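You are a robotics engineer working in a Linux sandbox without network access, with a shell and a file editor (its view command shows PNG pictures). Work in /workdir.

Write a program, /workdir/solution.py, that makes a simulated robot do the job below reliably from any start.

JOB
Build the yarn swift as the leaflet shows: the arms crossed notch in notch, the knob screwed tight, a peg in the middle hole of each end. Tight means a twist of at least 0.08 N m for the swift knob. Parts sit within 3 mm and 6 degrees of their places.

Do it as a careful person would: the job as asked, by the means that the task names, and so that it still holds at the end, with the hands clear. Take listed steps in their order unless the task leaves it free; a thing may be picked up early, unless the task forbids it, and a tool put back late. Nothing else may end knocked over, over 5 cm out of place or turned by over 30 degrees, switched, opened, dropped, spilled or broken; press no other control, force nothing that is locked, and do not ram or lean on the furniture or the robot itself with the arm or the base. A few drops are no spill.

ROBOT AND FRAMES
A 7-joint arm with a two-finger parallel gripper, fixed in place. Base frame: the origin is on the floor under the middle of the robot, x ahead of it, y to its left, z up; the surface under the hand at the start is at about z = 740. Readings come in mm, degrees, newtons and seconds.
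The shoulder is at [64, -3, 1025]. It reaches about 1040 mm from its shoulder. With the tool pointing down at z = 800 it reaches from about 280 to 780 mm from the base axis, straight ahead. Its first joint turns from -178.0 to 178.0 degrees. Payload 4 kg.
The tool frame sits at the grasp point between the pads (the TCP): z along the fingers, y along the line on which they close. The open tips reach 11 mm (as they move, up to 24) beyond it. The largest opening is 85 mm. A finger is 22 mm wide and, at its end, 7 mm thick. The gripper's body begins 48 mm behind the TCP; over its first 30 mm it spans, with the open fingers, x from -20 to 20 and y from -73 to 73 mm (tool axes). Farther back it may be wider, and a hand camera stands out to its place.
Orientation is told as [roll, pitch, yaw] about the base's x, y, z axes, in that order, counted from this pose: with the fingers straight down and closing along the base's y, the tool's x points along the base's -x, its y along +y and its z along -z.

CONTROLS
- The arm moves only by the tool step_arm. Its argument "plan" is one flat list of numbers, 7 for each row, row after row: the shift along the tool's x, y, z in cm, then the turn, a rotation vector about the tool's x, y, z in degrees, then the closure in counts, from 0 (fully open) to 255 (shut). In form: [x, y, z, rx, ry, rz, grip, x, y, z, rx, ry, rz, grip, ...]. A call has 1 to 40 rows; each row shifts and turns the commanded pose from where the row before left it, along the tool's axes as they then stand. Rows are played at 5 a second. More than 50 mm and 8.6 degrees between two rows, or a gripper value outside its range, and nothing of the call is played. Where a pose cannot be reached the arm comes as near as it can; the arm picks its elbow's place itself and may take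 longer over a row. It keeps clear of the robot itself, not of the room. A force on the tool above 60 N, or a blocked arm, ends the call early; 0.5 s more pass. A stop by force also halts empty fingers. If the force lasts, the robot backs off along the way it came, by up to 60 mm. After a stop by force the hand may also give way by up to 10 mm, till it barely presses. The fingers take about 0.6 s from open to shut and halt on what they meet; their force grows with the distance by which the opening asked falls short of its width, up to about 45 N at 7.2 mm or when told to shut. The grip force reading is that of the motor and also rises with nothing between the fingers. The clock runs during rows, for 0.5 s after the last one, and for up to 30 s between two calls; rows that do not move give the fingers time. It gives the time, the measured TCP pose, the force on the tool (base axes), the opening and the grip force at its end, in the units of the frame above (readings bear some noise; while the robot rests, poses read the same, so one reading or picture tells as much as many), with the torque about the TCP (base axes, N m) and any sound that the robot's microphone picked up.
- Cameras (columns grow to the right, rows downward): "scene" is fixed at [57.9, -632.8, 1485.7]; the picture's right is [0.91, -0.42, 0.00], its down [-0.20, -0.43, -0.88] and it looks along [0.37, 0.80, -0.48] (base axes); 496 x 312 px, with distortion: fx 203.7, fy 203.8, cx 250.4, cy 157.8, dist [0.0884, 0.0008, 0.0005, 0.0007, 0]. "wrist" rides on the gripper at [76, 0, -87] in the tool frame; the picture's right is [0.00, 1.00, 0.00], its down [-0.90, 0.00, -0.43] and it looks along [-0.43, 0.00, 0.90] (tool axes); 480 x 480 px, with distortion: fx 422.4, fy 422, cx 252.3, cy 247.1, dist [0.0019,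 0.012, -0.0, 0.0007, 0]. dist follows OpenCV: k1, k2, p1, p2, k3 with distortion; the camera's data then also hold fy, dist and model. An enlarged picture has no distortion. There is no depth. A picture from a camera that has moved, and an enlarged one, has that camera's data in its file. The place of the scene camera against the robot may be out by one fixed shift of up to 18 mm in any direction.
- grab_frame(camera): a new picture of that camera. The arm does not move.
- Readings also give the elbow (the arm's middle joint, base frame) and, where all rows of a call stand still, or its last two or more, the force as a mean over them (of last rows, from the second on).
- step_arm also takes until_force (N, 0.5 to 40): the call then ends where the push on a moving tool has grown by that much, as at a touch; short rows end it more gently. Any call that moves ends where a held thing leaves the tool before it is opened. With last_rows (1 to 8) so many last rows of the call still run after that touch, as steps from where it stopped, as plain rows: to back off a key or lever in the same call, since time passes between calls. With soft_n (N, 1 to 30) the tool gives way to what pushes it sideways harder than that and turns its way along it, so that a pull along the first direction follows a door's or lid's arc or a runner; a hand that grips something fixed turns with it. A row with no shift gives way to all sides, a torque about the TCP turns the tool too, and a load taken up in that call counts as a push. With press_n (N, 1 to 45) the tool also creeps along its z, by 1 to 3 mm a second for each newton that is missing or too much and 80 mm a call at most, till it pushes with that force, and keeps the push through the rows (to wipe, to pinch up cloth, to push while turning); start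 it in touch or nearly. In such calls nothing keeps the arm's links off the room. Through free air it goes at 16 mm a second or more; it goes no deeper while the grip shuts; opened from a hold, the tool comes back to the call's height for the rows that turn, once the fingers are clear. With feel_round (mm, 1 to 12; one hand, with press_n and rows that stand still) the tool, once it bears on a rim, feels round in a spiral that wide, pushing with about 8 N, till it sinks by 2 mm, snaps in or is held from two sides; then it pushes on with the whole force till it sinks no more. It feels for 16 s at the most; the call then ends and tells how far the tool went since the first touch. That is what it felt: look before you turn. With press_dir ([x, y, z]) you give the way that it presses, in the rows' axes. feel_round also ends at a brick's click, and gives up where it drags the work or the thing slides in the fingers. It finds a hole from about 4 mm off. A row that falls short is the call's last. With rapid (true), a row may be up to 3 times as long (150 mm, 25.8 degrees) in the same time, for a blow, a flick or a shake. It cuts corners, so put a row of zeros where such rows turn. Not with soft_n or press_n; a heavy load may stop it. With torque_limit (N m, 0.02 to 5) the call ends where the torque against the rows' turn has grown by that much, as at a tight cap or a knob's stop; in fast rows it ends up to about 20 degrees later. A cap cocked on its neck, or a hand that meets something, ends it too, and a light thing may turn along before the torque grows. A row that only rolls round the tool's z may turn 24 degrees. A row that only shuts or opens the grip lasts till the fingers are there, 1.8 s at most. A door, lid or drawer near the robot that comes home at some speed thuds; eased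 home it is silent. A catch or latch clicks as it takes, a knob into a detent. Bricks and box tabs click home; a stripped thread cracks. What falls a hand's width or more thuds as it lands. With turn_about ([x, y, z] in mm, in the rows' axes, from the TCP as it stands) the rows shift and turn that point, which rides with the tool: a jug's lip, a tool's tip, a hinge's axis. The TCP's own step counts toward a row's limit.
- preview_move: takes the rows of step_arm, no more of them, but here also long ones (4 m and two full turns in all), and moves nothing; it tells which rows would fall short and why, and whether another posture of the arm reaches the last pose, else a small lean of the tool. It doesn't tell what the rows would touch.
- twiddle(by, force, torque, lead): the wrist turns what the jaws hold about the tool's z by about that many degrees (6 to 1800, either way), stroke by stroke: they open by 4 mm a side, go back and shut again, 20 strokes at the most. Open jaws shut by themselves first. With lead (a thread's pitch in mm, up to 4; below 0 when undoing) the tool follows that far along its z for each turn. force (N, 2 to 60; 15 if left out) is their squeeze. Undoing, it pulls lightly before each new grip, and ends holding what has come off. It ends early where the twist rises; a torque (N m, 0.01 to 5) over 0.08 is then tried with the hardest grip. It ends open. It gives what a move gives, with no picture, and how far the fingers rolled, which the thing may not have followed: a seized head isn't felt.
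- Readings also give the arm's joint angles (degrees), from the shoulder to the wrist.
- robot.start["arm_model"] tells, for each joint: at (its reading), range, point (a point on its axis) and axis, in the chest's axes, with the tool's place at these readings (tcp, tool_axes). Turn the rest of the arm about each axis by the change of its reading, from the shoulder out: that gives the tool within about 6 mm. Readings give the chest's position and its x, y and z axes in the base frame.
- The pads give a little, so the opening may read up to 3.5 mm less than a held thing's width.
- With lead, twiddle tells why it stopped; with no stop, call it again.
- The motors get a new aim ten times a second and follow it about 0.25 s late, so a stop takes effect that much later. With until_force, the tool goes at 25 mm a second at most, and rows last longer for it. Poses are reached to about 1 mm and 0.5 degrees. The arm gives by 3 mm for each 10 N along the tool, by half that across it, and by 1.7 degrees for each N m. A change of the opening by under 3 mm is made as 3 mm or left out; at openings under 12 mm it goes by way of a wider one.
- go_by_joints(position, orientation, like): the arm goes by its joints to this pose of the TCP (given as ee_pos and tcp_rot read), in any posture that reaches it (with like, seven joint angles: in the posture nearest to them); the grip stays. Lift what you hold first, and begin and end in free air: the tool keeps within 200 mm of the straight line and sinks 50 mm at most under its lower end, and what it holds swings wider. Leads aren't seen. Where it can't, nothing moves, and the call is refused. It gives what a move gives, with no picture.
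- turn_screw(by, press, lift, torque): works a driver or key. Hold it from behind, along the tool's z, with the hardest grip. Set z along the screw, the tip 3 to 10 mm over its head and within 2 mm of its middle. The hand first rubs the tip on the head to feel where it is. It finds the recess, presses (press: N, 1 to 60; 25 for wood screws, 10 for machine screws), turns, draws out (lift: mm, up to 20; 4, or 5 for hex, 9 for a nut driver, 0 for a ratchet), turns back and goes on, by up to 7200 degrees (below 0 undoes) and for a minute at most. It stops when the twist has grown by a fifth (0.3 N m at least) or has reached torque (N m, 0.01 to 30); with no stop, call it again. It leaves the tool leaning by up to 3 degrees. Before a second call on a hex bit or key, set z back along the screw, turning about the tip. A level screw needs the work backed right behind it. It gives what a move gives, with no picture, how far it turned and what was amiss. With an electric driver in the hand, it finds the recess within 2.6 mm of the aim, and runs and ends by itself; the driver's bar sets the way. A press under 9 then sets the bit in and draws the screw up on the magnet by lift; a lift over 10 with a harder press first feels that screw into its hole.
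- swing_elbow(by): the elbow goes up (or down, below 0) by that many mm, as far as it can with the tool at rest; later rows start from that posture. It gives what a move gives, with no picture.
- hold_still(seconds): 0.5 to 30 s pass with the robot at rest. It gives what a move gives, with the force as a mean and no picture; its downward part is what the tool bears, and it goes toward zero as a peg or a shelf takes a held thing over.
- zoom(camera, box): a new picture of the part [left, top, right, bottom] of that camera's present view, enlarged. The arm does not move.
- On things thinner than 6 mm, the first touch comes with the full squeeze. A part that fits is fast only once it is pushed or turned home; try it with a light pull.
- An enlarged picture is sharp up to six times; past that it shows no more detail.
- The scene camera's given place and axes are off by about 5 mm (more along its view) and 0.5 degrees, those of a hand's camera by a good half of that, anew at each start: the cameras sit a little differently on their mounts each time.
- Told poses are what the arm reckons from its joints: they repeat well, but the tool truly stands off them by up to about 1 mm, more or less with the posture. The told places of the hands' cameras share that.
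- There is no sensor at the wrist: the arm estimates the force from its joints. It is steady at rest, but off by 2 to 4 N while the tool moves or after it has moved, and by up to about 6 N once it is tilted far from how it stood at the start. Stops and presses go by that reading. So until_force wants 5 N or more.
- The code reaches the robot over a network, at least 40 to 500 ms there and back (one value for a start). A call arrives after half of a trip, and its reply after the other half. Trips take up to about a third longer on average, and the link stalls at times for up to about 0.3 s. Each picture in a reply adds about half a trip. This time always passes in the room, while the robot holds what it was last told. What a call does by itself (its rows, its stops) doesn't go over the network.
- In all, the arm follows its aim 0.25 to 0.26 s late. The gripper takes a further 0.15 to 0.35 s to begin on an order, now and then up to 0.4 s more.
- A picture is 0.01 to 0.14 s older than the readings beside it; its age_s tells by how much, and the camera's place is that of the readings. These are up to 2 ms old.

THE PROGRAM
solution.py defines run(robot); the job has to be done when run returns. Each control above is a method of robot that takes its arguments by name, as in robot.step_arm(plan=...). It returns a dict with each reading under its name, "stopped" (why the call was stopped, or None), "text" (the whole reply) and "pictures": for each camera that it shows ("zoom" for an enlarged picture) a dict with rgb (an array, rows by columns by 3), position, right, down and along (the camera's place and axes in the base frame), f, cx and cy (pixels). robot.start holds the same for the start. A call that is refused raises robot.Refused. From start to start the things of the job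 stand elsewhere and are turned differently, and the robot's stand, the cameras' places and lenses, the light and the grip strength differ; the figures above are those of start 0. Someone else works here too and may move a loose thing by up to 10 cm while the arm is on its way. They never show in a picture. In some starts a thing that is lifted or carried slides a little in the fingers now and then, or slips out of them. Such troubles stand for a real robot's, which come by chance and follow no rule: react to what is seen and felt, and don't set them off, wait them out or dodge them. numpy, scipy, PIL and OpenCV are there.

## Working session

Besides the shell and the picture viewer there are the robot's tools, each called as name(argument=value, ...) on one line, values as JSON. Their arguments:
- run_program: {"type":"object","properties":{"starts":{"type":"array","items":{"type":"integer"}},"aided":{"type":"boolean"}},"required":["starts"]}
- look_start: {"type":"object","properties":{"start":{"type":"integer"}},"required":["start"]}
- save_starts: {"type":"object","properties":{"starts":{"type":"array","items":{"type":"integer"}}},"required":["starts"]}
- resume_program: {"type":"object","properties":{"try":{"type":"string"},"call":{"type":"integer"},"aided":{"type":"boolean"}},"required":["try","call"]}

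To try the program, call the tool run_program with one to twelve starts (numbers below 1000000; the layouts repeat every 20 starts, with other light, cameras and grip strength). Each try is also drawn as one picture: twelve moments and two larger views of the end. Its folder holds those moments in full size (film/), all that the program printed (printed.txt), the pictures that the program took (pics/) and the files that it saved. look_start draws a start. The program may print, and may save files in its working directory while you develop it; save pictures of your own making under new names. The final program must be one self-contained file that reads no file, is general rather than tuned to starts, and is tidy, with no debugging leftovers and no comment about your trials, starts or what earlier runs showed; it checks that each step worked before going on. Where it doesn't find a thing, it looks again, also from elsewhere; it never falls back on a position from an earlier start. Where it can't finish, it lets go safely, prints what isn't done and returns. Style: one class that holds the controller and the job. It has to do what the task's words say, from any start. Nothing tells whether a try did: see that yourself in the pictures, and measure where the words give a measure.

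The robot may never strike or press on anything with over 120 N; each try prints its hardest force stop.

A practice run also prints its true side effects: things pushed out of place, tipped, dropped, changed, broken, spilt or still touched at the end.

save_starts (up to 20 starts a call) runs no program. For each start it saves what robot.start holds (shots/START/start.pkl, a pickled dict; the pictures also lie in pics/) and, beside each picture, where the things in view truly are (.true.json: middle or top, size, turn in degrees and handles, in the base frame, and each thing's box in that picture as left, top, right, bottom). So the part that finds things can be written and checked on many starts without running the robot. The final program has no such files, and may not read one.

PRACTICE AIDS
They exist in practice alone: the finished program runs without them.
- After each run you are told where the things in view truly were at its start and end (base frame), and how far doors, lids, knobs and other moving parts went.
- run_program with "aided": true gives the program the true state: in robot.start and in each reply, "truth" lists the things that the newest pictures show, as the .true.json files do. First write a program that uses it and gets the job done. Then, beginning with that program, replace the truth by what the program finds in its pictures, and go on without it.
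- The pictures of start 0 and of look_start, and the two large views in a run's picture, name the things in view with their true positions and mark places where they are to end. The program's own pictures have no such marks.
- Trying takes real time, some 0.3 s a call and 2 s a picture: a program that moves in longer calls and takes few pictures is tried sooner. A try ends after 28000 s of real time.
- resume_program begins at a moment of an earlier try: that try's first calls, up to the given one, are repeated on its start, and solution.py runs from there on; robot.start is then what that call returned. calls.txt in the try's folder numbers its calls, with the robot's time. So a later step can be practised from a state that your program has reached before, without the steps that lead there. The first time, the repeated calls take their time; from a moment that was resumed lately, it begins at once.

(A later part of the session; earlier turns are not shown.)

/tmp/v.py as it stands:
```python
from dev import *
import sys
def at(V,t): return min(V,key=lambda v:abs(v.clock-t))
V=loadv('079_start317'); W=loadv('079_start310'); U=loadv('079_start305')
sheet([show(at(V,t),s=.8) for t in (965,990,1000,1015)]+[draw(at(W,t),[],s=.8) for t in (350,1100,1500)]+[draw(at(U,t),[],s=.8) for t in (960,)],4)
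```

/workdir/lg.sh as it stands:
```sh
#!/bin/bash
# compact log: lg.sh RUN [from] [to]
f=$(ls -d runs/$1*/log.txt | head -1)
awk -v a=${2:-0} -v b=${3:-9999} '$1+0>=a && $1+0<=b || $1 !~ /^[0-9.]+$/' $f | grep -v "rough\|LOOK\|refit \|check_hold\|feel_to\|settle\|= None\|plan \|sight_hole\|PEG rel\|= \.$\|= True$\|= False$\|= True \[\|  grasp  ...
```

View /workdir/v/t1.png

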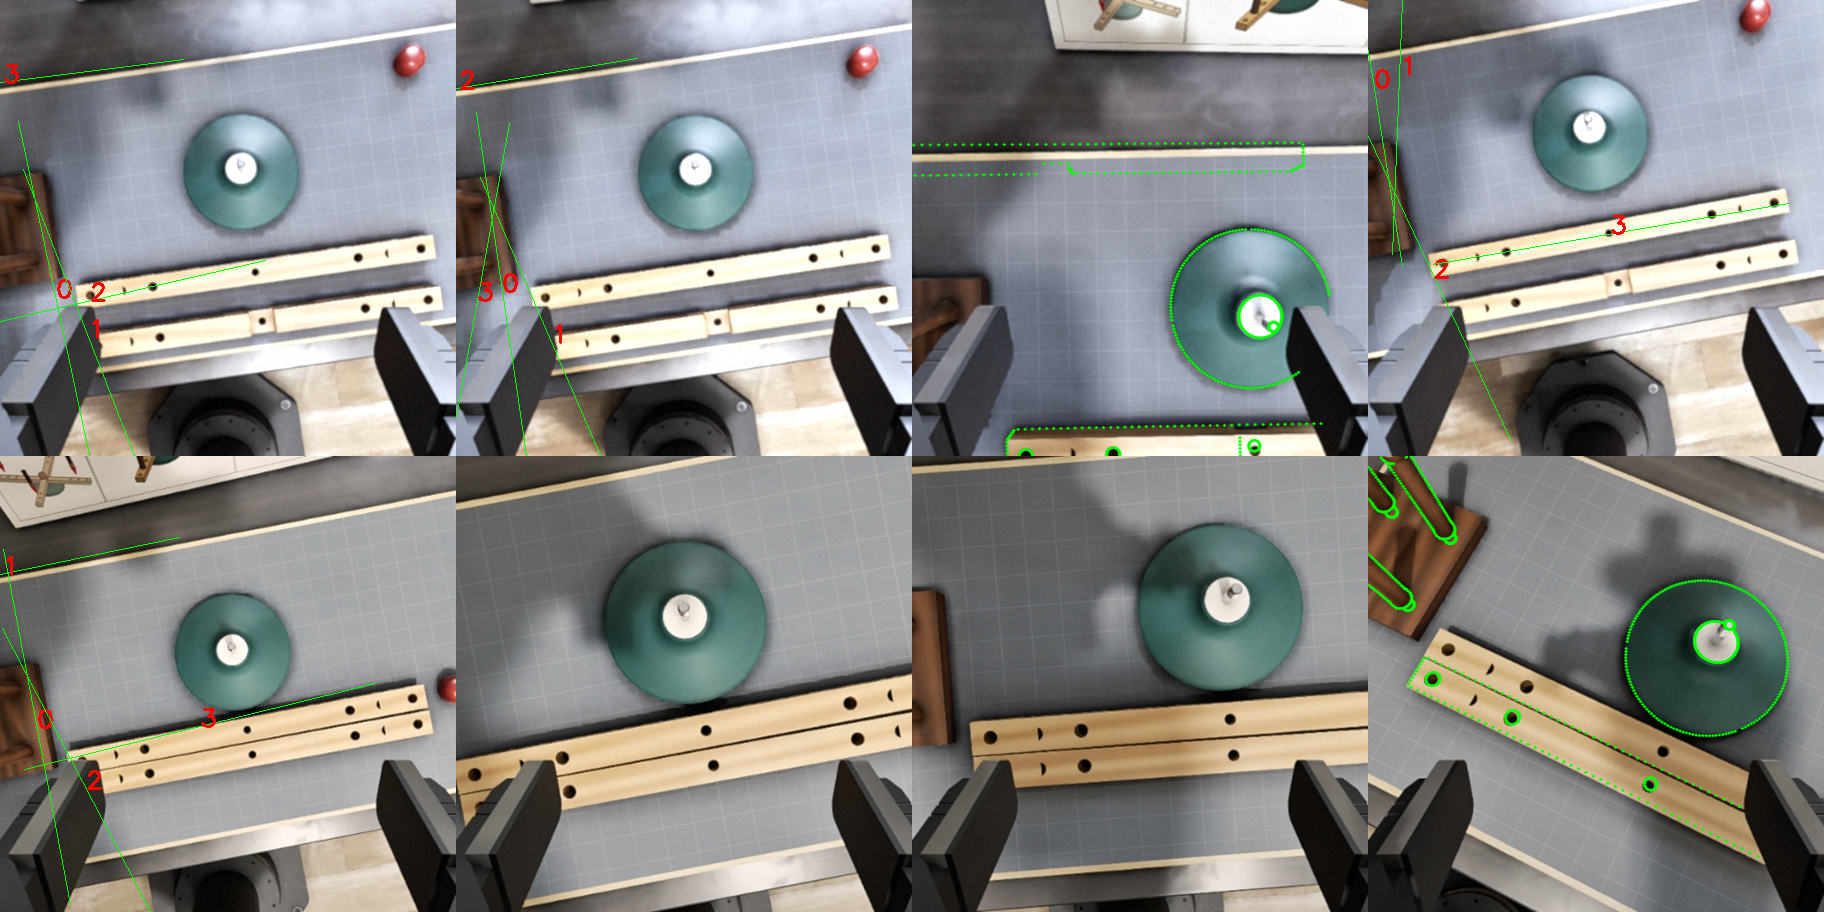

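```bash
cd /workdir; cp /tmp/v.py tv.py; python tv.py; ./lg.sh 079_start317 1008 1100 | head -0; awk '$1+0>1000 && $1+0<1080' runs/079_start317/log.txt | grep "rough\|= [TF]" | sed 's/  */ /g' | cut -c1-110 | head
```

```text
1008.2 = False sc 0.20 n 83 [550.35 283.05 749.71] ax [ 0. -0.01 57.3 ] h 0.0 err [-35.6 -4. 0.7] tilt 0 yaw -
1016.9 rough foot 1 0.38 0.38 0.24 0.23 [587.91 291.72 748.74] ax [-0.01 1.36 57.28] h 0.0
1016.9 rough foot 1 0.14 [556.91 273.43 749.64] ax [-0.01 -0.06 57.3 ] h 0.0
1016.9 rough foot 1 0.14 [557.17 273.65 749.65] ax [-0.02 -0.06 57.3 ] h 0.0
1023.3 rough foot 2 0.59 0.59 0.31 0.19 [585.51 287.85 750.98] ax [ 0. 0.42 57.3 ] h 0.0
1023.3 rough foot 2 0.62 [585.62 287.94 751.13] ax [-0.1 0.26 57.3 ] h -0.0
1023.3 = False sc 0.62 n 200
1027.9 rough foot 1 0.54 0.38 0.35 0.29 [585.26 288.63 749.27] ax [-0.28 0.1 57.3 ] h 0.0
1027.9 rough foot 1 0.21 [551.67 277.3 749.77] ax [-0. -0.05 57.3 ] h 0.0
1027.9 rough foot 1 0.21 [551.68 277.3 749.77] ax [-0. -0.04 57.3 ] h 0.0
```

View /workdir/v/t1.png

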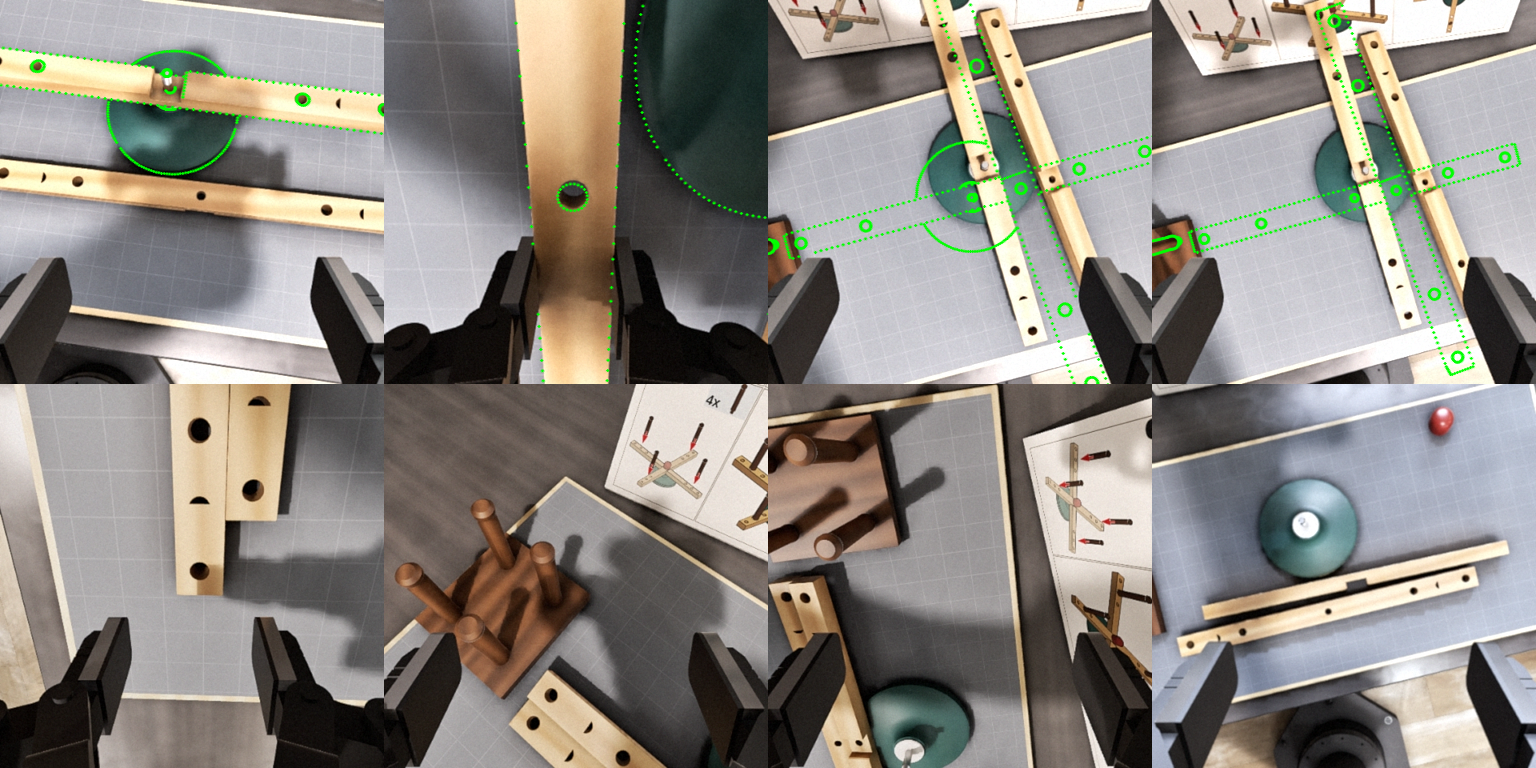

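```bash
cd /workdir; ls; wc -l src/*.py; cat build.sh; cat src/a_geometry.py
```

```text
an_fling.py
an_peg.py
an_peg2.py
an_peg3.py
an_r.py
an_servo.py
an_settle.py
an_z.py
base.py
build.sh
debug.py
dev.py
e1.py
ea.py
ed.py
es.sh
exp_carry.py
exp_drop.py
exp_rel.py
exp_rock.py
final_074.py
g1.py
g2.py
h_armdrop.py
h_drop.py
h_loop.py
h_loop2.py
h_none.py
h_servo.py
h_survey.py
h_tip.py
h_x.py
last.sh
lg.sh
lg2.sh
log.txt
mkpegs.py
mkstate.py
mo.py
model.py
mont.py
pegs.pkl
pics
prof.py
runs
shots
solution.py
src
src_031
src_036
src_038
src_050
src_056
src_067
src_072
src_073
start0
state.py
t.py
t10.py
t11.py
t12.py
t13.py
t14.py
t15.py
t16.py
t17.py
t17b.py
t18.py
t2.py
t3.py
t4.py
t5.py
t6.py
t7.py
t8.py
t9.py
t_cal.py
t_det.py
t_z.py
t_z2.py
t_z3.py
t_z4.py
tv.py
v
v217.py
vis0.py
   330 src/a_geometry.py
   304 src/b_vision.py
    63 src/c_arm.py
  1297 src/d_job.py
  1994 total
#!/bin/bash
# build.sh [final] | build.sh [hookfile]
cd /workdir
if [ "$1" = final ]; then cat src/[a-d]_*.py > solution.py; else cat src/[a-d]_*.py $1 debug.py > solution.py; fi
python -m pyflakes solution.py 2>/dev/null | head; python -c "import solution"
"""Build the yarn swift: lower arm, upper arm, knob, then a peg in each middle hole.

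Lengths are in mm and angles in degrees. A pose is a 4 x 4 matrix. Parts are found by fitting the outlines of
their models to the pictures of the wrist camera, which is first calibrated on the parts themselves.
"""
from copy import copy
from itertools import combinations, product
from types import SimpleNamespace

import cv2
import numpy as np
from numpy.linalg import inv, norm
from scipy.ndimage import gaussian_filter1d
from scipy.optimize import least_squares
from scipy.spatial.transform import Rotation

X, Y, Z = np.eye(3)
FLAT = np.array([1.0, 1.0, 0.0])

# The bench. The board's frame lies under the foot, with x along the arms and y towards the leaflet.
TABLE, BOARD_THICKNESS = 740.0, 9.0
BOARD_EDGES = np.array([[-340.0, -205.0], [340.0, 135.0]])
BLOCK_SIZE, BLOCK_HEIGHT, PEG_SPACINGS = np.array([110.0, 120.0]), 15.0, (60.0, 70.0)
# The leaflet leans back from somewhere between these distances. Both fingers fit round a peg in the lane before it.
LEAFLET_DISTANCES, LEAFLET_SLOPE, LANE = (188.0, 245.0), 0.42, 163.0

# An arm: origin in its middle, x along it, the notch towards +z. Boxes are (low corner, high corner).
ARM_LENGTH, ARM_WIDTH, ARM_HEIGHT, NOTCH = 400.0, 26.0, 18.0, 27.0
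ARM_BOXES = np.array([[[-200, -13, -9], [-NOTCH / 2, 13, 9]],
                      [[-NOTCH / 2, -13, -9], [NOTCH / 2, 13, 0]],
                      [[NOTCH / 2, -13, -9], [200, 13, 9]]])
OPEN_HOLES, MIDDLE_HOLE = (-185.0, -115.0, 115.0, 185.0), 150.0
HOLE_RADIUS, BORE_RADIUS = 5.4, 4.5

# Turned parts: (radius, height) from the bottom of the axis to its top.
PROFILES = {
    "foot": np.array([(0, 0), (65, 0), (65, 10), (26, 22), (17, 36), (16, 40), (4, 40), (3.2, 72), (0, 72)]),
    "knob": np.array([(0, 0), (13, 0), (14.8, 1.8), (14.8, 18), (14, 21), (11, 24), (5, 26), (0, 26)]),
    "peg": np.array([(0, 0), (3.5, 0), (4.9, 2), (4.9, 14), (8.5, 14), (8.5, 17), (8, 20), (8, 88), (6.5, 92),
                     (6.5, 94), (9, 97), (9, 101), (6, 104), (0, 104)]),
}
WASHER_RADIUS, WASHER_TOP, STUD_TOP = 16.0, 40.0, 72.0
PIN_LENGTH, PEG_LENGTH, PEG_RADIUS = 14.0, 104.0, 8.0
KNOB_HEIGHT, KNOB_SEAT, THREAD_PITCH = 26.0, 60.0, 1.25

ARMS = ("lower arm", "upper arm")
PEGS = ("first peg", "second peg", "third peg", "fourth peg")
HOLES = list(product(ARMS, (1, -1)))

# The openings with which the hand comes down on a part, and the heights along a turned part at which it may grip.
OPENINGS, TIGHT_OPENINGS = {"arm": 48.0, "knob": 50.0, "peg": 38.0}, {"arm": 31.0, "knob": 35.0, "peg": 24.0}
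GRIP_HEIGHTS = {"knob": (13.0,), "peg": (72.0, 80.0, 58.0, 45.0, 32.0)}
WIDE_OPEN, HOVER, SLIDE = 85.0, 70.0, 40.0
# How far the hand may lean on a part that it fits, so that the camera sees the part's place.
WORKING_LEANS = {"arm": (-22, 22), "knob": (-2, 2), "peg": (8, 32)}
# To roll an arm over, the fingertips take it this deep, tilt it this far, and then open by this much.
TIPPING_BITE, TIPPING_TILT, TIPPING_SLACK = 13.0, 36.0, 3.0
# To roll a peg, the shut fingertips press this deep on it and move it this far at a time.
ROLLING_PRESS, ROLLING_STROKE = 1.5, 14.0
KNOB_TORQUE, SKEW_LIMIT = 0.18, 3.0
# A peg that rubs on the stud's side of its hole wedges, so it is aimed a little outward; the slack is how far it may
# miss that aim along the arm. It goes down in steps, and is let go just before its collar would press on the arm.
PEG_OUTSET, PEG_SLACK, PEG_STEP, PEG_DEPTH = 0.12, 0.13, 2.0, 13.5
# How far a hole may sink before its peg counts as rubbing, and how far the arms can turn against each other.
TIP_LIMIT, NOTCH_PLAY = 1.0, 2.0

# How each part's colour stands out, as weights on log red, green and blue.
TINTS = {"arm": (1, 0, -1), "foot": (-1, 1, 0), "knob": (0.5, -1, 0.5), "peg": (1, -0.8, -0.2)}
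# What marks an edge: weights on the step in the part's colour, in brightness and in anything.
RIMS = {"arm": (1, 0, 0.3), "foot": (1, 0, 0.3), "knob": (1, 0, 0.5), "peg": (0.5, 0, 0.7)}
HOLE, BRIGHTER, CREASE = (0.3, 1, 0.2), (0, 1, 0), (0, 0, 1)
# The share of its outline that pictures must bear out for a part to be worth a closer look, to be where it was
# expected, to count as found anywhere else, and to be beyond doubt.
FAIR_FIT, GOOD_FIT, FOUND_FIT, SURE_FIT = 0.35, 0.58, 0.64, 0.8


# ---------------------------------------------------------------- poses

def unit(vectors):
    return vectors / np.maximum(norm(vectors, axis=-1, keepdims=True), 1e-9)


def turn(rotation_vector):
    return Rotation.from_rotvec(rotation_vector, degrees=True).as_matrix()


def turn_of(axes):
    return Rotation.from_matrix(axes).as_rotvec(degrees=True)


def kind_of(name):
    return name.split()[-1]


def pose_of(position=(0, 0, 0), axes=np.eye(3)):
    pose = np.eye(4)
    pose[:3, :3], pose[:3, 3] = axes, position
    return pose


def place(pose, points):
    return np.asarray(points, float) @ pose[:3, :3].T + pose[:3, 3]


def shifted(pose, shift):
    return pose_of(pose[:3, 3] + shift, pose[:3, :3])


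def nudged(pose, step):
    """The pose shifted by step[:3] and turned about its own origin by step[3:], both in the outer axes."""
    return pose_of(pose[:3, 3] + step[:3], turn(step[3:]) @ pose[:3, :3])


def difference(pose, reference):
    """The step that nudges the reference onto the pose."""
    return np.r_[pose[:3, 3] - reference[:3, 3], turn_of(pose[:3, :3] @ reference[:3, :3].T)]


def wrap(angle):
    return (angle + 180) % 360 - 180


def heading(vector):
    return np.degrees(np.arctan2(vector[1], vector[0]))


def direction(angle):
    return turn(Z * angle) @ X


def angle_between(a, b):
    return np.degrees(np.arctan2(norm(np.cross(a, b)), a @ b))


def swing(a, b):
    """The least turn that takes direction a to direction b."""
    return turn(unit(np.cross(a, b) + 1e-8 * X) * angle_between(a, b))


def tool_axes(yaw, lean=0.0, roll=0.0):
    """Tool axes; a positive lean swings the fingers towards the camera's side."""
    return Rotation.from_euler("ZXY", [yaw, roll, lean], degrees=True).as_matrix() @ np.diag([-1, 1, -1])


def tool_angles(axes):
    yaw, roll, lean = Rotation.from_matrix(axes @ np.diag([-1, 1, -1])).as_euler("ZXY", degrees=True)
    return np.array([yaw, lean, roll])


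# ---------------------------------------------------------------- solids

def fingertip_reach(opening):
    """How far the tips stand beyond the TCP; the fingers swing on 57 mm links."""
    return 24 - 57 + np.sqrt(57 ** 2 - (opening / 2 - 5) ** 2)


def hand_boxes(opening):
    """Fingers, links, body and camera in the tool frame."""
    half, tip = opening / 2, fingertip_reach(opening)
    finger = np.array([[[-11, half, tip - 38], [11, half + 8, tip]],
                       [[-8, half + 6, tip - 55], [8, half + 15, tip - 13]],
                       [[-14, half + 3, tip - 58], [14, half + 24, tip - 34]],
                       [[-20, half / 2 + 12, -80], [20, half / 2 + 52, tip - 50]]])
    other = np.sort(finger * [1, -1, 1], axis=1)
    body = [[[-20, -45, -80], [20, 45, -48]], [[-42, -48, -310], [42, 48, -78]]]
    camera = [[[40, -35, -130], [102, 35, -86]]]
    return np.concatenate([finger, other, body, camera])


def box_corners(boxes):
    return np.array([corner for box in boxes for corner in product(*box.T)], float)


def box_distance(boxes, points):
    """Signed distance of points from a set of boxes."""
    out = np.abs(points[..., None, :] - boxes.mean(axis=1)) - np.ptp(boxes, axis=1) / 2
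    return (norm(np.maximum(out, 0), axis=-1) + np.minimum(out.max(axis=-1), 0)).min(axis=-1)


def distance(kind, points):
    """Signed distance, roughly, of points in a part's frame from that part."""
    if kind == "arm":
        return box_distance(ARM_BOXES, points)
    radii, heights = PROFILES[kind][1:-1].T
    sideways = norm(points[..., :2], axis=-1) - np.interp(points[..., 2], heights, radii)
    return np.maximum(sideways, np.abs(points[..., 2] - heights[-1] / 2) - heights[-1] / 2)


def spaced(start, end, step):
    """Evenly spaced points between two points, the ends left out."""
    count = max(1, round(norm(np.subtract(end, start)) / step))
    return start + (np.arange(count)[:, None] + 0.5) / count * np.subtract(end, start)


def ring(count):
    angles = 2 * np.pi * (np.arange(count) + 0.5) / count
    return np.c_[np.cos(angles), np.sin(angles), np.zeros(count)]


def box_points(boxes, step):
    return np.array([point for low, high in boxes for point in product(
        *[np.linspace(a, b, 2 + int((b - a) / step)) for a, b in zip(low, high)])])


def surface(kind):
    """Points that cover a part, in its frame."""
    if kind == "arm":
        return box_points(ARM_BOXES, 8)
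    profile = PROFILES[kind]
    steps = np.concatenate([profile[1:-1]] + [spaced(a, b, 7) for a, b in zip(profile, profile[1:])])
    return np.concatenate([ring(8 + int(radius)) * radius + Z * height for radius, height in steps])


SURFACES = {kind: surface(kind) for kind in TINTS}
MIDDLES = {kind: (points.min(axis=0) + points.max(axis=0)) / 2 * Z for kind, points in SURFACES.items()}


def resting(kind, axes, point):
    """A part in this turn, with its middle over a point and its lowest place at the point's height."""
    depth = ((SURFACES[kind] - MIDDLES[kind]) @ axes[2]).min()
    return pose_of(point - Z * depth - axes @ MIDDLES[kind], axes)


def tilt_of(pose):
    return angle_between(pose[:3, 2], Z)


def lookalikes(kind, pose, roll=90):
    """A pose, and the others in which the part has much the same outline."""
    middle = pose_of(MIDDLES[kind])
    angles = range(0, 360, {"foot": 360, "arm": roll}.get(kind, 180))
    return [pose @ middle @ pose_of(axes=turn(X * angle)) @ inv(middle) for angle in angles]


def levelled(kind, pose, ground):
    """The nearest pose in which a part rests on level ground of this height."""
    axis = pose[:3, 2]
    axes = swing(axis, Z * np.sign(axis[2]) if abs(axis[2]) > 0.7 else axis * FLAT) @ pose[:3, :3]
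    if kind == "arm":
        axes = swing(axes[:, 0], axes[:, 0] * FLAT) @ axes
    return resting(kind, axes, place(pose, MIDDLES[kind]) * FLAT + Z * ground)


def gap_of(kind, pose, other_kind, other):
    """Roughly how far apart two parts are."""
    return distance(kind, place(inv(pose) @ other, SURFACES[other_kind])).min()


def overlap(kind, pose, other):
    """The share of a part's middle line that runs through another part of its kind."""
    half = X * ARM_LENGTH / 2 if kind == "arm" else MIDDLES[kind]
    return np.mean(distance(kind, place(inv(other) @ pose, MIDDLES[kind] + spaced(-half, half, 5))) < 4)


# ---------------------------------------------------------------- outlines

def edge_set(points, tangents, outwards, mark, weight=1.0):
    """Rows of point, tangent, outward direction, edge mark and weight."""
    columns = np.broadcast_arrays(points, tangents, outwards, np.array(mark))
    return np.c_[np.hstack(columns), np.full(len(points), weight)]


def circle_edges(centre, radius, count, mark, outward=1):
    spokes = ring(count)
    return edge_set(centre + radius * spokes, np.cross(Z, spokes), outward * spokes, mark)


def arm_outline(eye):
    """The edges of an arm that show from a viewpoint in its frame."""
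    edges = []
    for index, box in enumerate(ARM_BOXES):
        for along, first, second in ((0, 1, 2), (1, 0, 2), (2, 0, 1)):
            if index == 1 and along != 0:
                continue
            for i, j in product((0, 1), repeat=2):
                ends = box.copy()
                ends[:, first], ends[:, second] = box[i, first], box[j, second]
                normals = np.eye(3)[[first, second]] * [[2 * i - 1], [2 * j - 1]]
                facing = normals @ (eye - ends[0])
                if facing[0] * facing[1] < 0:
                    points = spaced(ends[0], ends[1], 6 if along == 0 else 3)
                    in_notch = along != 0 and abs(ends[0, 0]) < NOTCH
                    if in_notch and ends[:, 2].min() < 0:
                        continue
                    mark, weight = CREASE if in_notch else RIMS["arm"], 0.5 if facing.sum() > 0 else 0.15
                    edges.append(edge_set(points, np.eye(3)[along], normals.sum(axis=0), mark, weight))
    if abs(eye[2]) > 0.3 * abs(eye[1]) + ARM_HEIGHT:
        face = np.sign(eye[2]) * ARM_HEIGHT / 2
        edges += [circle_edges(np.array([s, 0, face]), HOLE_RADIUS, 24, HOLE, -1) for s in OPEN_HOLES]
        edges.append(circle_edges(Z * min(face, 0), BORE_RADIUS, 24, HOLE, -1))
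    return np.concatenate(edges)


def turned_outline(kind, eye):
    """The silhouette of a turned part, and its sharpest creases, from a viewpoint in its frame."""
    profile = PROFILES[kind]
    slopes = unit(np.diff(profile, axis=0))
    normals = np.c_[slopes[:, 1], -slopes[:, 0]]
    edges = [circle_edges(Z * (WASHER_TOP - 0.5), WASHER_RADIUS, 100, BRIGHTER)] if kind == "foot" else []
    for k in range(1, len(profile) - 1):
        (radius, height), before, after = profile[k], normals[k - 1], normals[k]
        if before[0] * after[1] - before[1] * after[0] <= 0:
            continue
        spokes = ring(int(24 + 2 * radius))
        points = radius * spokes + Z * height
        faces = [spokes * normal[0] + Z * normal[1] for normal in (before, after)]
        front = [((eye - points) * face).sum(axis=1) > 0 for face in faces]
        parts = points, np.cross(Z, spokes), faces[0] + faces[1]
        if k == len(profile) - 2 and kind != "knob" and front[1].all():
            edges.append(edge_set(*parts, CREASE))
        elif kind != "foot" or radius == profile[:, 0].max():
            edges.append(edge_set(*parts, RIMS[kind], 0.3 if kind == "foot" else 1)[front[0] != front[1]])
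    for start, end, slope, normal in zip(profile, profile[1:], slopes, normals):
        if normal[0] < 0.1 or kind == "foot" or norm(eye[:2]) < 1:
            continue
        cosine = (start[0] - normal[1] / normal[0] * (eye[2] - start[1])) / norm(eye[:2])
        if abs(cosine) < 1:
            steps = spaced(start, end, 2.5)
            for side in (-1, 1):
                spoke = direction(heading(eye) + side * np.degrees(np.arccos(cosine)))
                edges.append(edge_set(steps[:, :1] * spoke + steps[:, 1:] * Z, slope[0] * spoke + slope[1] * Z,
                                      normal[0] * spoke + normal[1] * Z, RIMS[kind]))
    return np.concatenate(edges)


def outline(kind, eye):
    """Edges as rows of edge_set, without those that the part itself hides."""
    edges = arm_outline(eye) if kind == "arm" else turned_outline(kind, eye)
    rays = edges[:, None, :3] + unit(eye - edges[:, None, :3]) * np.geomspace(2, 100, 20)[:, None]
    return edges[distance(kind, rays).min(axis=1) > -0.2]
```

```bash
cd /workdir; cat src/b_vision.py
```

```text
# ---------------------------------------------------------------- pictures

def told_mount(picture, tool):
    """The camera's pose in the tool frame, as the robot tells it."""
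    left, _, right = np.linalg.svd(np.array([picture["right"], picture["down"], picture["along"]]).T)
    return inv(tool) @ pose_of(picture["position"], left @ right)


def make_view(picture, tool, opening, mount):
    return SimpleNamespace(rgb=np.float32(picture["rgb"]), tool=tool, camera=tool @ mount, hand=hand_boxes(opening),
                           focal=np.array([picture["f"], picture.get("fy", picture["f"])]),
                           centre=np.array([picture["cx"], picture["cy"]]), dist=picture.get("dist", np.zeros(5)))


def project(view, points, camera=None):
    local = place(inv(view.camera if camera is None else camera), points)
    x, y = np.moveaxis(np.clip(local[..., :2] / np.maximum(local[..., 2:], 1), -2, 2), -1, 0)
    k1, k2, p1, p2, k3 = view.dist
    r2 = x * x + y * y
    bulge = 1 + r2 * (k1 + r2 * (k2 + r2 * k3))
    return view.centre + view.focal * np.stack([x * bulge + 2 * p1 * x * y + p2 * (r2 + 2 * x * x),
                                                y * bulge + 2 * p2 * x * y + p1 * (r2 + 2 * y * y)], axis=-1)


def sample(image, pixels):
    return cv2.remap(image, np.float32(pixels), None, cv2.INTER_CUBIC, borderMode=cv2.BORDER_REPLICATE)


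def in_picture(view, pixels, margin):
    return ((pixels >= margin) & (pixels <= np.array(view.rgb.shape[1::-1]) - 1 - margin)).all(axis=-1)


def box_round(view, point, width):
    """The square part of a picture that shows so many mm round a point."""
    size = np.array(view.rgb.shape[1::-1])
    half = np.clip(view.focal[0] * width / 2 / norm(point - view.camera[:3, 3]), size.min() / 12, size.min() / 2.5)
    middle = np.clip(project(view, point), half, size - half)
    return np.int32(np.r_[middle - half, middle + half]).tolist()


def behind_boxes(view, points, pose, boxes):
    """Which lines of sight to these points pass through one of the boxes."""
    eye, ends = place(inv(pose), view.camera[:3, 3]), place(inv(pose), points)
    ways = (ends - eye)[:, None]
    with np.errstate(divide="ignore", invalid="ignore"):
        first, second = (boxes[:, 0] - eye) / ways, (boxes[:, 1] - eye) / ways
    enter, leave = np.minimum(first, second).max(axis=-1), np.maximum(first, second).min(axis=-1)
    return ((enter < leave) & (enter > 0.05) & (enter < 1)).any(axis=1)


def hidden(view, points, others=()):
    """Which points lie behind the hand or behind other parts, given as (kind, pose)."""
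    behind = behind_boxes(view, points, view.tool, view.hand)
    for kind, pose in others:
        if kind == "arm":
            behind |= behind_boxes(view, points, pose, ARM_BOXES + [[-1], [1]] * FLAT)
            continue
        eye, ends = place(inv(pose), view.camera[:3, 3]), place(inv(pose), points)
        ways = unit(eye - ends)
        nearest = ((Z * PROFILES[kind][-1, 1] / 2 - ends) * ways).sum(axis=1)
        lengths = np.maximum(nearest[:, None] + np.linspace(-1, 1, 25) * PROFILES[kind].max() * 0.6, 3)
        behind |= distance(kind, ends[:, None] + ways[:, None] * lengths[..., None]).min(axis=1) < 1
    return behind


# ---------------------------------------------------------------- fitting outlines

def match_edges(view, kind, pose, reach, others=()):
    """Search across the part's expected outline, up to reach mm to each side, for its edges in the picture."""
    edges = outline(kind, place(inv(pose), view.camera[:3, 3]))
    points = place(pose, edges[:, :3])
    pixels = project(view, points)
    seen = in_picture(view, pixels, 4) & ~hidden(view, points, others)
    if seen.sum() < 6:
        return None
    edges, points, pixels = edges[seen], points[seen], pixels[seen]
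    along = unit(project(view, points + 0.1 * edges[:, 3:6] @ pose[:3, :3].T) - pixels)
    across = along[:, ::-1] * [1, -1]
    outward = project(view, points + 0.1 * edges[:, 6:9] @ pose[:3, :3].T) - pixels
    across *= np.where((outward * across).sum(axis=1, keepdims=True) < 0, -1, 1)
    scale = view.focal[0] / norm(points - view.camera[:3, 3], axis=1)
    span = max(2.5, reach * np.median(scale))
    blur = max(0.9, span / 7)
    offsets = np.arange(-round((span + 3 * blur) / blur * 2), round((span + 3 * blur) / blur * 2) + 1) * blur / 2
    line = pixels[:, None] + offsets[:, None] * across[:, None]
    colours = np.mean([sample(view.rgb, line + side * along[:, None]) for side in (-1.2, 0, 1.2)], axis=0)
    # Blur spreads bright over dark, except in linear light; so steps in brightness are placed there.
    gamma = 1 + 1.2 * edges[:, 10, None, None]
    colours = (np.maximum(colours, 0) + 15) ** gamma
    step = -7 * gaussian_filter1d(colours, 2, axis=1, order=1) / colours.mean(axis=1, keepdims=True) / gamma
    strength = (edges[:, 9:10] * (step @ TINTS[kind]) + edges[:, 10:11] * step.mean(axis=2)
                + edges[:, 11:12] * norm(step, axis=2) / np.sqrt(3))
    middle, low, high = strength[:, 1:-1], strength[:, :-2], strength[:, 2:]
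    peaks = np.where((middle >= low) & (middle > high), middle, 0) * np.maximum(
        0, 1 - (offsets[1:-1] / (1.3 * span)) ** 2)
    pick = np.arange(len(peaks)), peaks.argmax(axis=1)
    fraction = (high - low)[pick] / np.maximum(2 * (2 * middle - low - high)[pick], 1e-6)
    offset = offsets[1:-1][pick[1]] + np.clip(fraction, -1, 1) * blur / 2
    return SimpleNamespace(view=view, local=edges[:, :3], found=pixels + offset[:, None] * across, across=across,
                           scale=scale, weight=edges[:, 12], clarity=np.clip((peaks[pick] - 0.03) / 0.12, 0, 1))


def misfit(match, pose, camera=None):
    """How far, in mm, the matched edges lie from those of the part in this pose."""
    error = project(match.view, place(pose, match.local), camera) - match.found
    return (error * match.across).sum(axis=1) / match.scale


def fit(views, kind, guess, spread, reach, others=(), frame=None):
    """Fit a part to pictures. The spread is that of the guess: shifts and turns in a frame, by default at the part.

    Gives the pose, the share of the outline in view that the pictures bear out, and the amount in view.
    """
    frame, pose, lever = pose_of(guess[:3, 3]) if frame is None else frame, guess, np.eye(6)
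    lever[:3, 3:] = np.radians(np.cross(np.eye(3), frame[:3, 3] - guess[:3, 3])).T
    prior = np.kron(np.eye(2), frame[:3, :3].T) @ lever / np.array(spread, float)[:, None]
    reaches = [reach * 0.6 ** k for k in range(8) if reach * 0.6 ** k > 1.0] + [1.0, 0.8]
    for reach in reaches:
        matches = [match for match in (match_edges(view, kind, pose, reach, others) for view in views) if match]
        if not matches:
            return SimpleNamespace(pose=guess, score=0.0, amount=0.0, matches=[])
        errors = np.concatenate([misfit(match, pose) for match in matches])
        slopes = np.array([np.concatenate([misfit(match, nudged(pose, 0.05 * step)) for match in matches]) - errors
                           for step in np.eye(6)]).T / 0.05
        pixel = np.concatenate([1 / match.scale for match in matches])
        weight = np.concatenate([match.weight for match in matches])
        clarity = np.concatenate([match.clarity for match in matches])
        noise = np.maximum(0.25 * reach, 0.6 * pixel)
        step, offset = np.zeros(6), difference(pose, guess)
        for softness in (3, 2, 1.4, 1, 1, 1):
            strays = (errors + slopes @ step) / (softness * noise)
            trust = weight * clarity / (2 * noise * (1 + strays ** 2)) ** 2
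            step = -np.linalg.solve(slopes.T @ (trust[:, None] * slopes) + prior.T @ prior,
                                    slopes.T @ (trust * errors) + prior.T @ prior @ offset)
        pose = nudged(pose, step)
    agreement = clarity * np.exp(-((errors + slopes @ step) / np.maximum(0.6, 1.6 * pixel)) ** 2)
    return SimpleNamespace(pose=pose, score=weight @ agreement / weight.sum(), amount=weight.sum(), matches=matches)


def calibrate(sightings, mount, floor):
    """The camera's pose in the tool frame and the board's height, from level parts seen in several turns of the hand.

    Each sighting is (number of the part, its pose, matched edges).
    """
    numbers = sorted({number for number, _, _ in sightings})
    poses = {number: pose for number, pose, _ in sightings}

    def errors(values):
        moved = {number: nudged(poses[number], [x, y, values[6], 0, 0, spin])
                 for number, (x, y, spin) in zip(numbers, values[7:].reshape(-1, 3))}
        misfits = [misfit(match, moved[number], match.view.tool @ nudged(mount, values[:6]))
                   * np.sqrt(match.weight) * match.clarity for number, _, match in sightings]
        return np.concatenate(misfits)

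    def residuals(values):
        soft = 0.3 * np.arcsinh(errors(values) / 0.3)
        level = floor + values[6] - TABLE - BOARD_THICKNESS
        return np.r_[soft, values[:3] / 3, values[3:6] / 0.4, level / 1.0, values[7:] / 30]

    values = least_squares(residuals, np.zeros(7 + 3 * len(numbers)), max_nfev=20).x
    return nudged(mount, values[:6]), floor + values[6]


# ---------------------------------------------------------------- searching whole pictures

def overhead(view, centre, size, step, angle=0.0, others=()):
    """The picture as a map of the level plane through centre: log colours, where they are seen, and the places."""
    ticks = np.arange(-size / 2, size / 2, step)
    grid = centre + ticks[None, :, None] * direction(angle) + ticks[:, None, None] * direction(angle + 90)
    pixels = project(view, grid)
    coarse = grid[::4, ::4]
    covered = hidden(view, coarse.reshape(-1, 3), others).reshape(coarse.shape[:2])
    covered = cv2.dilate(np.uint8(covered), np.ones((3, 3)))
    covered = cv2.resize(covered, grid.shape[:2], interpolation=cv2.INTER_NEAREST)
    colours = np.log(np.maximum(sample(cv2.GaussianBlur(view.rgb, (0, 0), 0.7), pixels), 0) + 15)
    return colours, np.float32(in_picture(view, pixels, 2) & (covered == 0)), grid


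def local_mean(field, seen, mask):
    """The mean of the seen part of a field under a mask, at each place; nan where too little is seen."""
    kernel = np.float32(mask / mask.sum())
    share = cv2.filter2D(seen, -1, kernel, borderType=cv2.BORDER_CONSTANT)
    total = cv2.filter2D(np.float32(field * seen), -1, kernel, borderType=cv2.BORDER_CONSTANT)
    return np.where(share > 0.6, total / np.maximum(share, 0.6), np.nan)


def peaks(scores, least, count, apart):
    """The highest places of a map, at least so many cells apart, as indices."""
    scores, found = np.nan_to_num(scores, nan=-1.0), []
    while len(found) < count and scores.max() >= least:
        row, column = np.unravel_index(scores.argmax(), scores.shape)
        found.append((row, column))
        scores[max(0, row - apart):row + apart + 1, max(0, column - apart):column + apart + 1] = -1
    return found


def gaze_point(view, height):
    origin, along = view.camera[:3, 3], view.camera[:3, 2]
    return origin + along * (height - origin[2]) / along[2]


def field_of(view, height):
    """The middle and width of what a picture shows of a level plane."""
    centre = gaze_point(view, height)
    return centre, 1.5 * norm(centre - view.camera[:3, 3])


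def find_blobs(view, kind, height, radius, least, others=()):
    """Middles of round patches of a part's colour."""
    step = radius / 10
    colours, seen, grid = overhead(view, *field_of(view, height), step, others=others)
    field = colours @ TINTS[kind]
    ranges = np.hypot(*np.mgrid[-16:17, -16:17])
    scores = local_mean(field, seen, ranges < 9) - local_mean(field, seen, (ranges > 12) & (ranges < 16))
    return [grid[peak] for peak in peaks(scores, least, 3, 20)]


def find_bars(view, kind, height, length, width, least, others=()):
    """Middles and headings of straight bars of a part's colour, the clearest first."""
    step = width / 8
    colours, seen, grid = overhead(view, *field_of(view, height), step, others=others)
    layers = np.float32(np.dstack([np.clip(colours @ TINTS[kind] - np.median((colours @ TINTS[kind])[seen > 0]),
                                           -0.1, 0.5) * seen, seen]))
    cells, size = round(length / step), len(grid)
    found = []
    for angle in np.arange(0, 180, np.degrees(0.5 * width / length)):
        warp = cv2.getRotationMatrix2D((size / 2, size / 2), angle, 1)
        turned = cv2.warpAffine(layers, warp, (size, size))

        def mean(long, wide, down=0, right=0):
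            sums = np.roll(cv2.blur(turned, (long, wide), borderType=cv2.BORDER_CONSTANT), (down, right), (0, 1))
            return np.where(sums[..., 1] > 0.5, sums[..., 0] / np.maximum(sums[..., 1], 0.5), np.nan)

        ends = np.fmax(mean(5, 7, right=cells // 2 + 4), mean(5, 7, right=-cells // 2 - 4))
        scores = mean(cells, 7) - np.fmax(mean(cells, 3, 7), mean(cells, 3, -7)) - 0.15 * np.nan_to_num(ends)
        for row, column in peaks(scores, least, 5, 8):
            x, y = cv2.invertAffineTransform(warp) @ [column, row, 1]
            found.append((scores[row, column], grid[0, 0] + step * np.array([x, y, 0]), angle))
    bars = []
    for _, middle, angle in sorted(found, key=lambda bar: -bar[0]):
        if all(abs((middle - other) @ direction(way + 90)) > width or abs((middle - other) @ direction(way)) > length
               or abs(wrap(2 * (angle - way))) > 40 for other, way in bars):
            bars.append((middle, angle))
    return bars[:4]


def find_heads(views, centre, size):
    """Places where the round heads of standing pegs show in all the views; centre is at the height of their tops."""
    step = 0.6
    rows, columns = np.mgrid[-20:21, -20:21] * step
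    doubled = 2 * np.arctan2(rows, columns)
    scores = []
    for view, (radius, depth) in product(views, ((6, 0), (9, 4))):
        colours, seen, grid = overhead(view, centre - Z * depth, size, step)
        smooth = cv2.GaussianBlur(colours, (0, 0), 1)
        gx, gy = (cv2.Sobel(smooth, -1, *order, scale=1 / 8) for order in ((1, 0), (0, 1)))
        limit = seen / ((gx * gx + gy * gy).sum(axis=2) + 0.03 ** 2)
        band = np.exp(-((np.hypot(rows, columns) - radius) / 0.8) ** 2)
        scores.append(sum(cv2.filter2D(np.float32(field.sum(axis=2) * limit), -1, band * wave / band.sum())
                          for field, wave in ((gx * gx - gy * gy, np.cos(doubled)), (2 * gx * gy, np.sin(doubled)))))
    return [grid[peak] * FLAT + Z * centre[2] for peak in peaks(np.mean(scores, axis=0), 0.15, 6, 30)]


def find_rod(views, centre, others):
    """The pose of the rod of a peg's size and colour that stands out most near a point, the known pegs aside.

    The search is by breeding: the best rods so far are scattered anew, and less widely each time.
    """
    fields = [np.float32(cv2.GaussianBlur(np.log(view.rgb + 15), (0, 0), 2.5) @ TINTS["peg"]) for view in views]
    for (view, field), pose in product(zip(views, fields), [pose for kind, pose in others if kind == "peg"]):
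        ends = np.int32(project(view, place(pose, [Z * 6, Z * (PEG_LENGTH - 6)]))).tolist()
        cv2.line(field, *ends, float(np.median(field)), int(19 * view.focal[0] / norm(centre - view.camera[:3, 3])))
    stations, weights = np.array([-60, *np.linspace(-45, 45, 9), 60]), np.array([-1] + [1] * 9 + [-1])
    chance, middles, axes = np.random.default_rng(0), centre[None], np.zeros((1, 3))
    for spread in 22 * 0.7 ** np.arange(10):
        parents = chance.integers(len(middles), size=3000)
        middles = middles[parents] + chance.normal(0, spread, (3000, 3))
        axes = unit(axes[parents] + chance.normal(0, spread / 45, (3000, 3)))
        spines, scores = middles[:, None] + stations[:, None] * axes[:, None], 0
        for view, field in zip(views, fields):
            side = unit(np.cross(axes, middles - view.camera[:3, 3]))[:, None]
            left, *inner, right = (sample(field, project(view, spines + offset * side)) for offset in (-12, -4, 4, 12))
            scores += np.clip(np.mean(inner, axis=0) - np.maximum(left, right), -0.02, 0.25) @ weights
        best = np.argsort(-scores)[:40]
        middles, axes = middles[best], axes[best]
    return pose_of(middles[0] - axes[0] * PEG_LENGTH / 2, swing(Z, axes[0]))


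def find_tumbled_peg(views, centre, others):
    """The pose of a peg that leans anyhow near a point: the best of many fits, each begun near the last best."""
    chance, middle = np.random.default_rng(0), pose_of(MIDDLES["peg"])
    pose, score = find_rod(views, centre, others), 0
    for attempt in range(60):
        step = chance.normal(0, (2, 2, 2, 4, 4, 4))
        step[:3] += chance.normal(0, 9) * views[attempt % 2].camera[:3, 2] + chance.normal(0, 4) * pose[:3, 2]
        guess = lookalikes("peg", nudged(pose @ middle, step * (attempt > 1)) @ inv(middle))[attempt % 3 == 1]
        found = fit(views, "peg", guess, np.full(6, 6), 5, others)
        if found.score > score and found.amount > 140:
            pose, score = found.pose, found.score
        if score > SURE_FIT or score < FAIR_FIT + attempt / 300 and attempt > 10:
            break
    return pose
```

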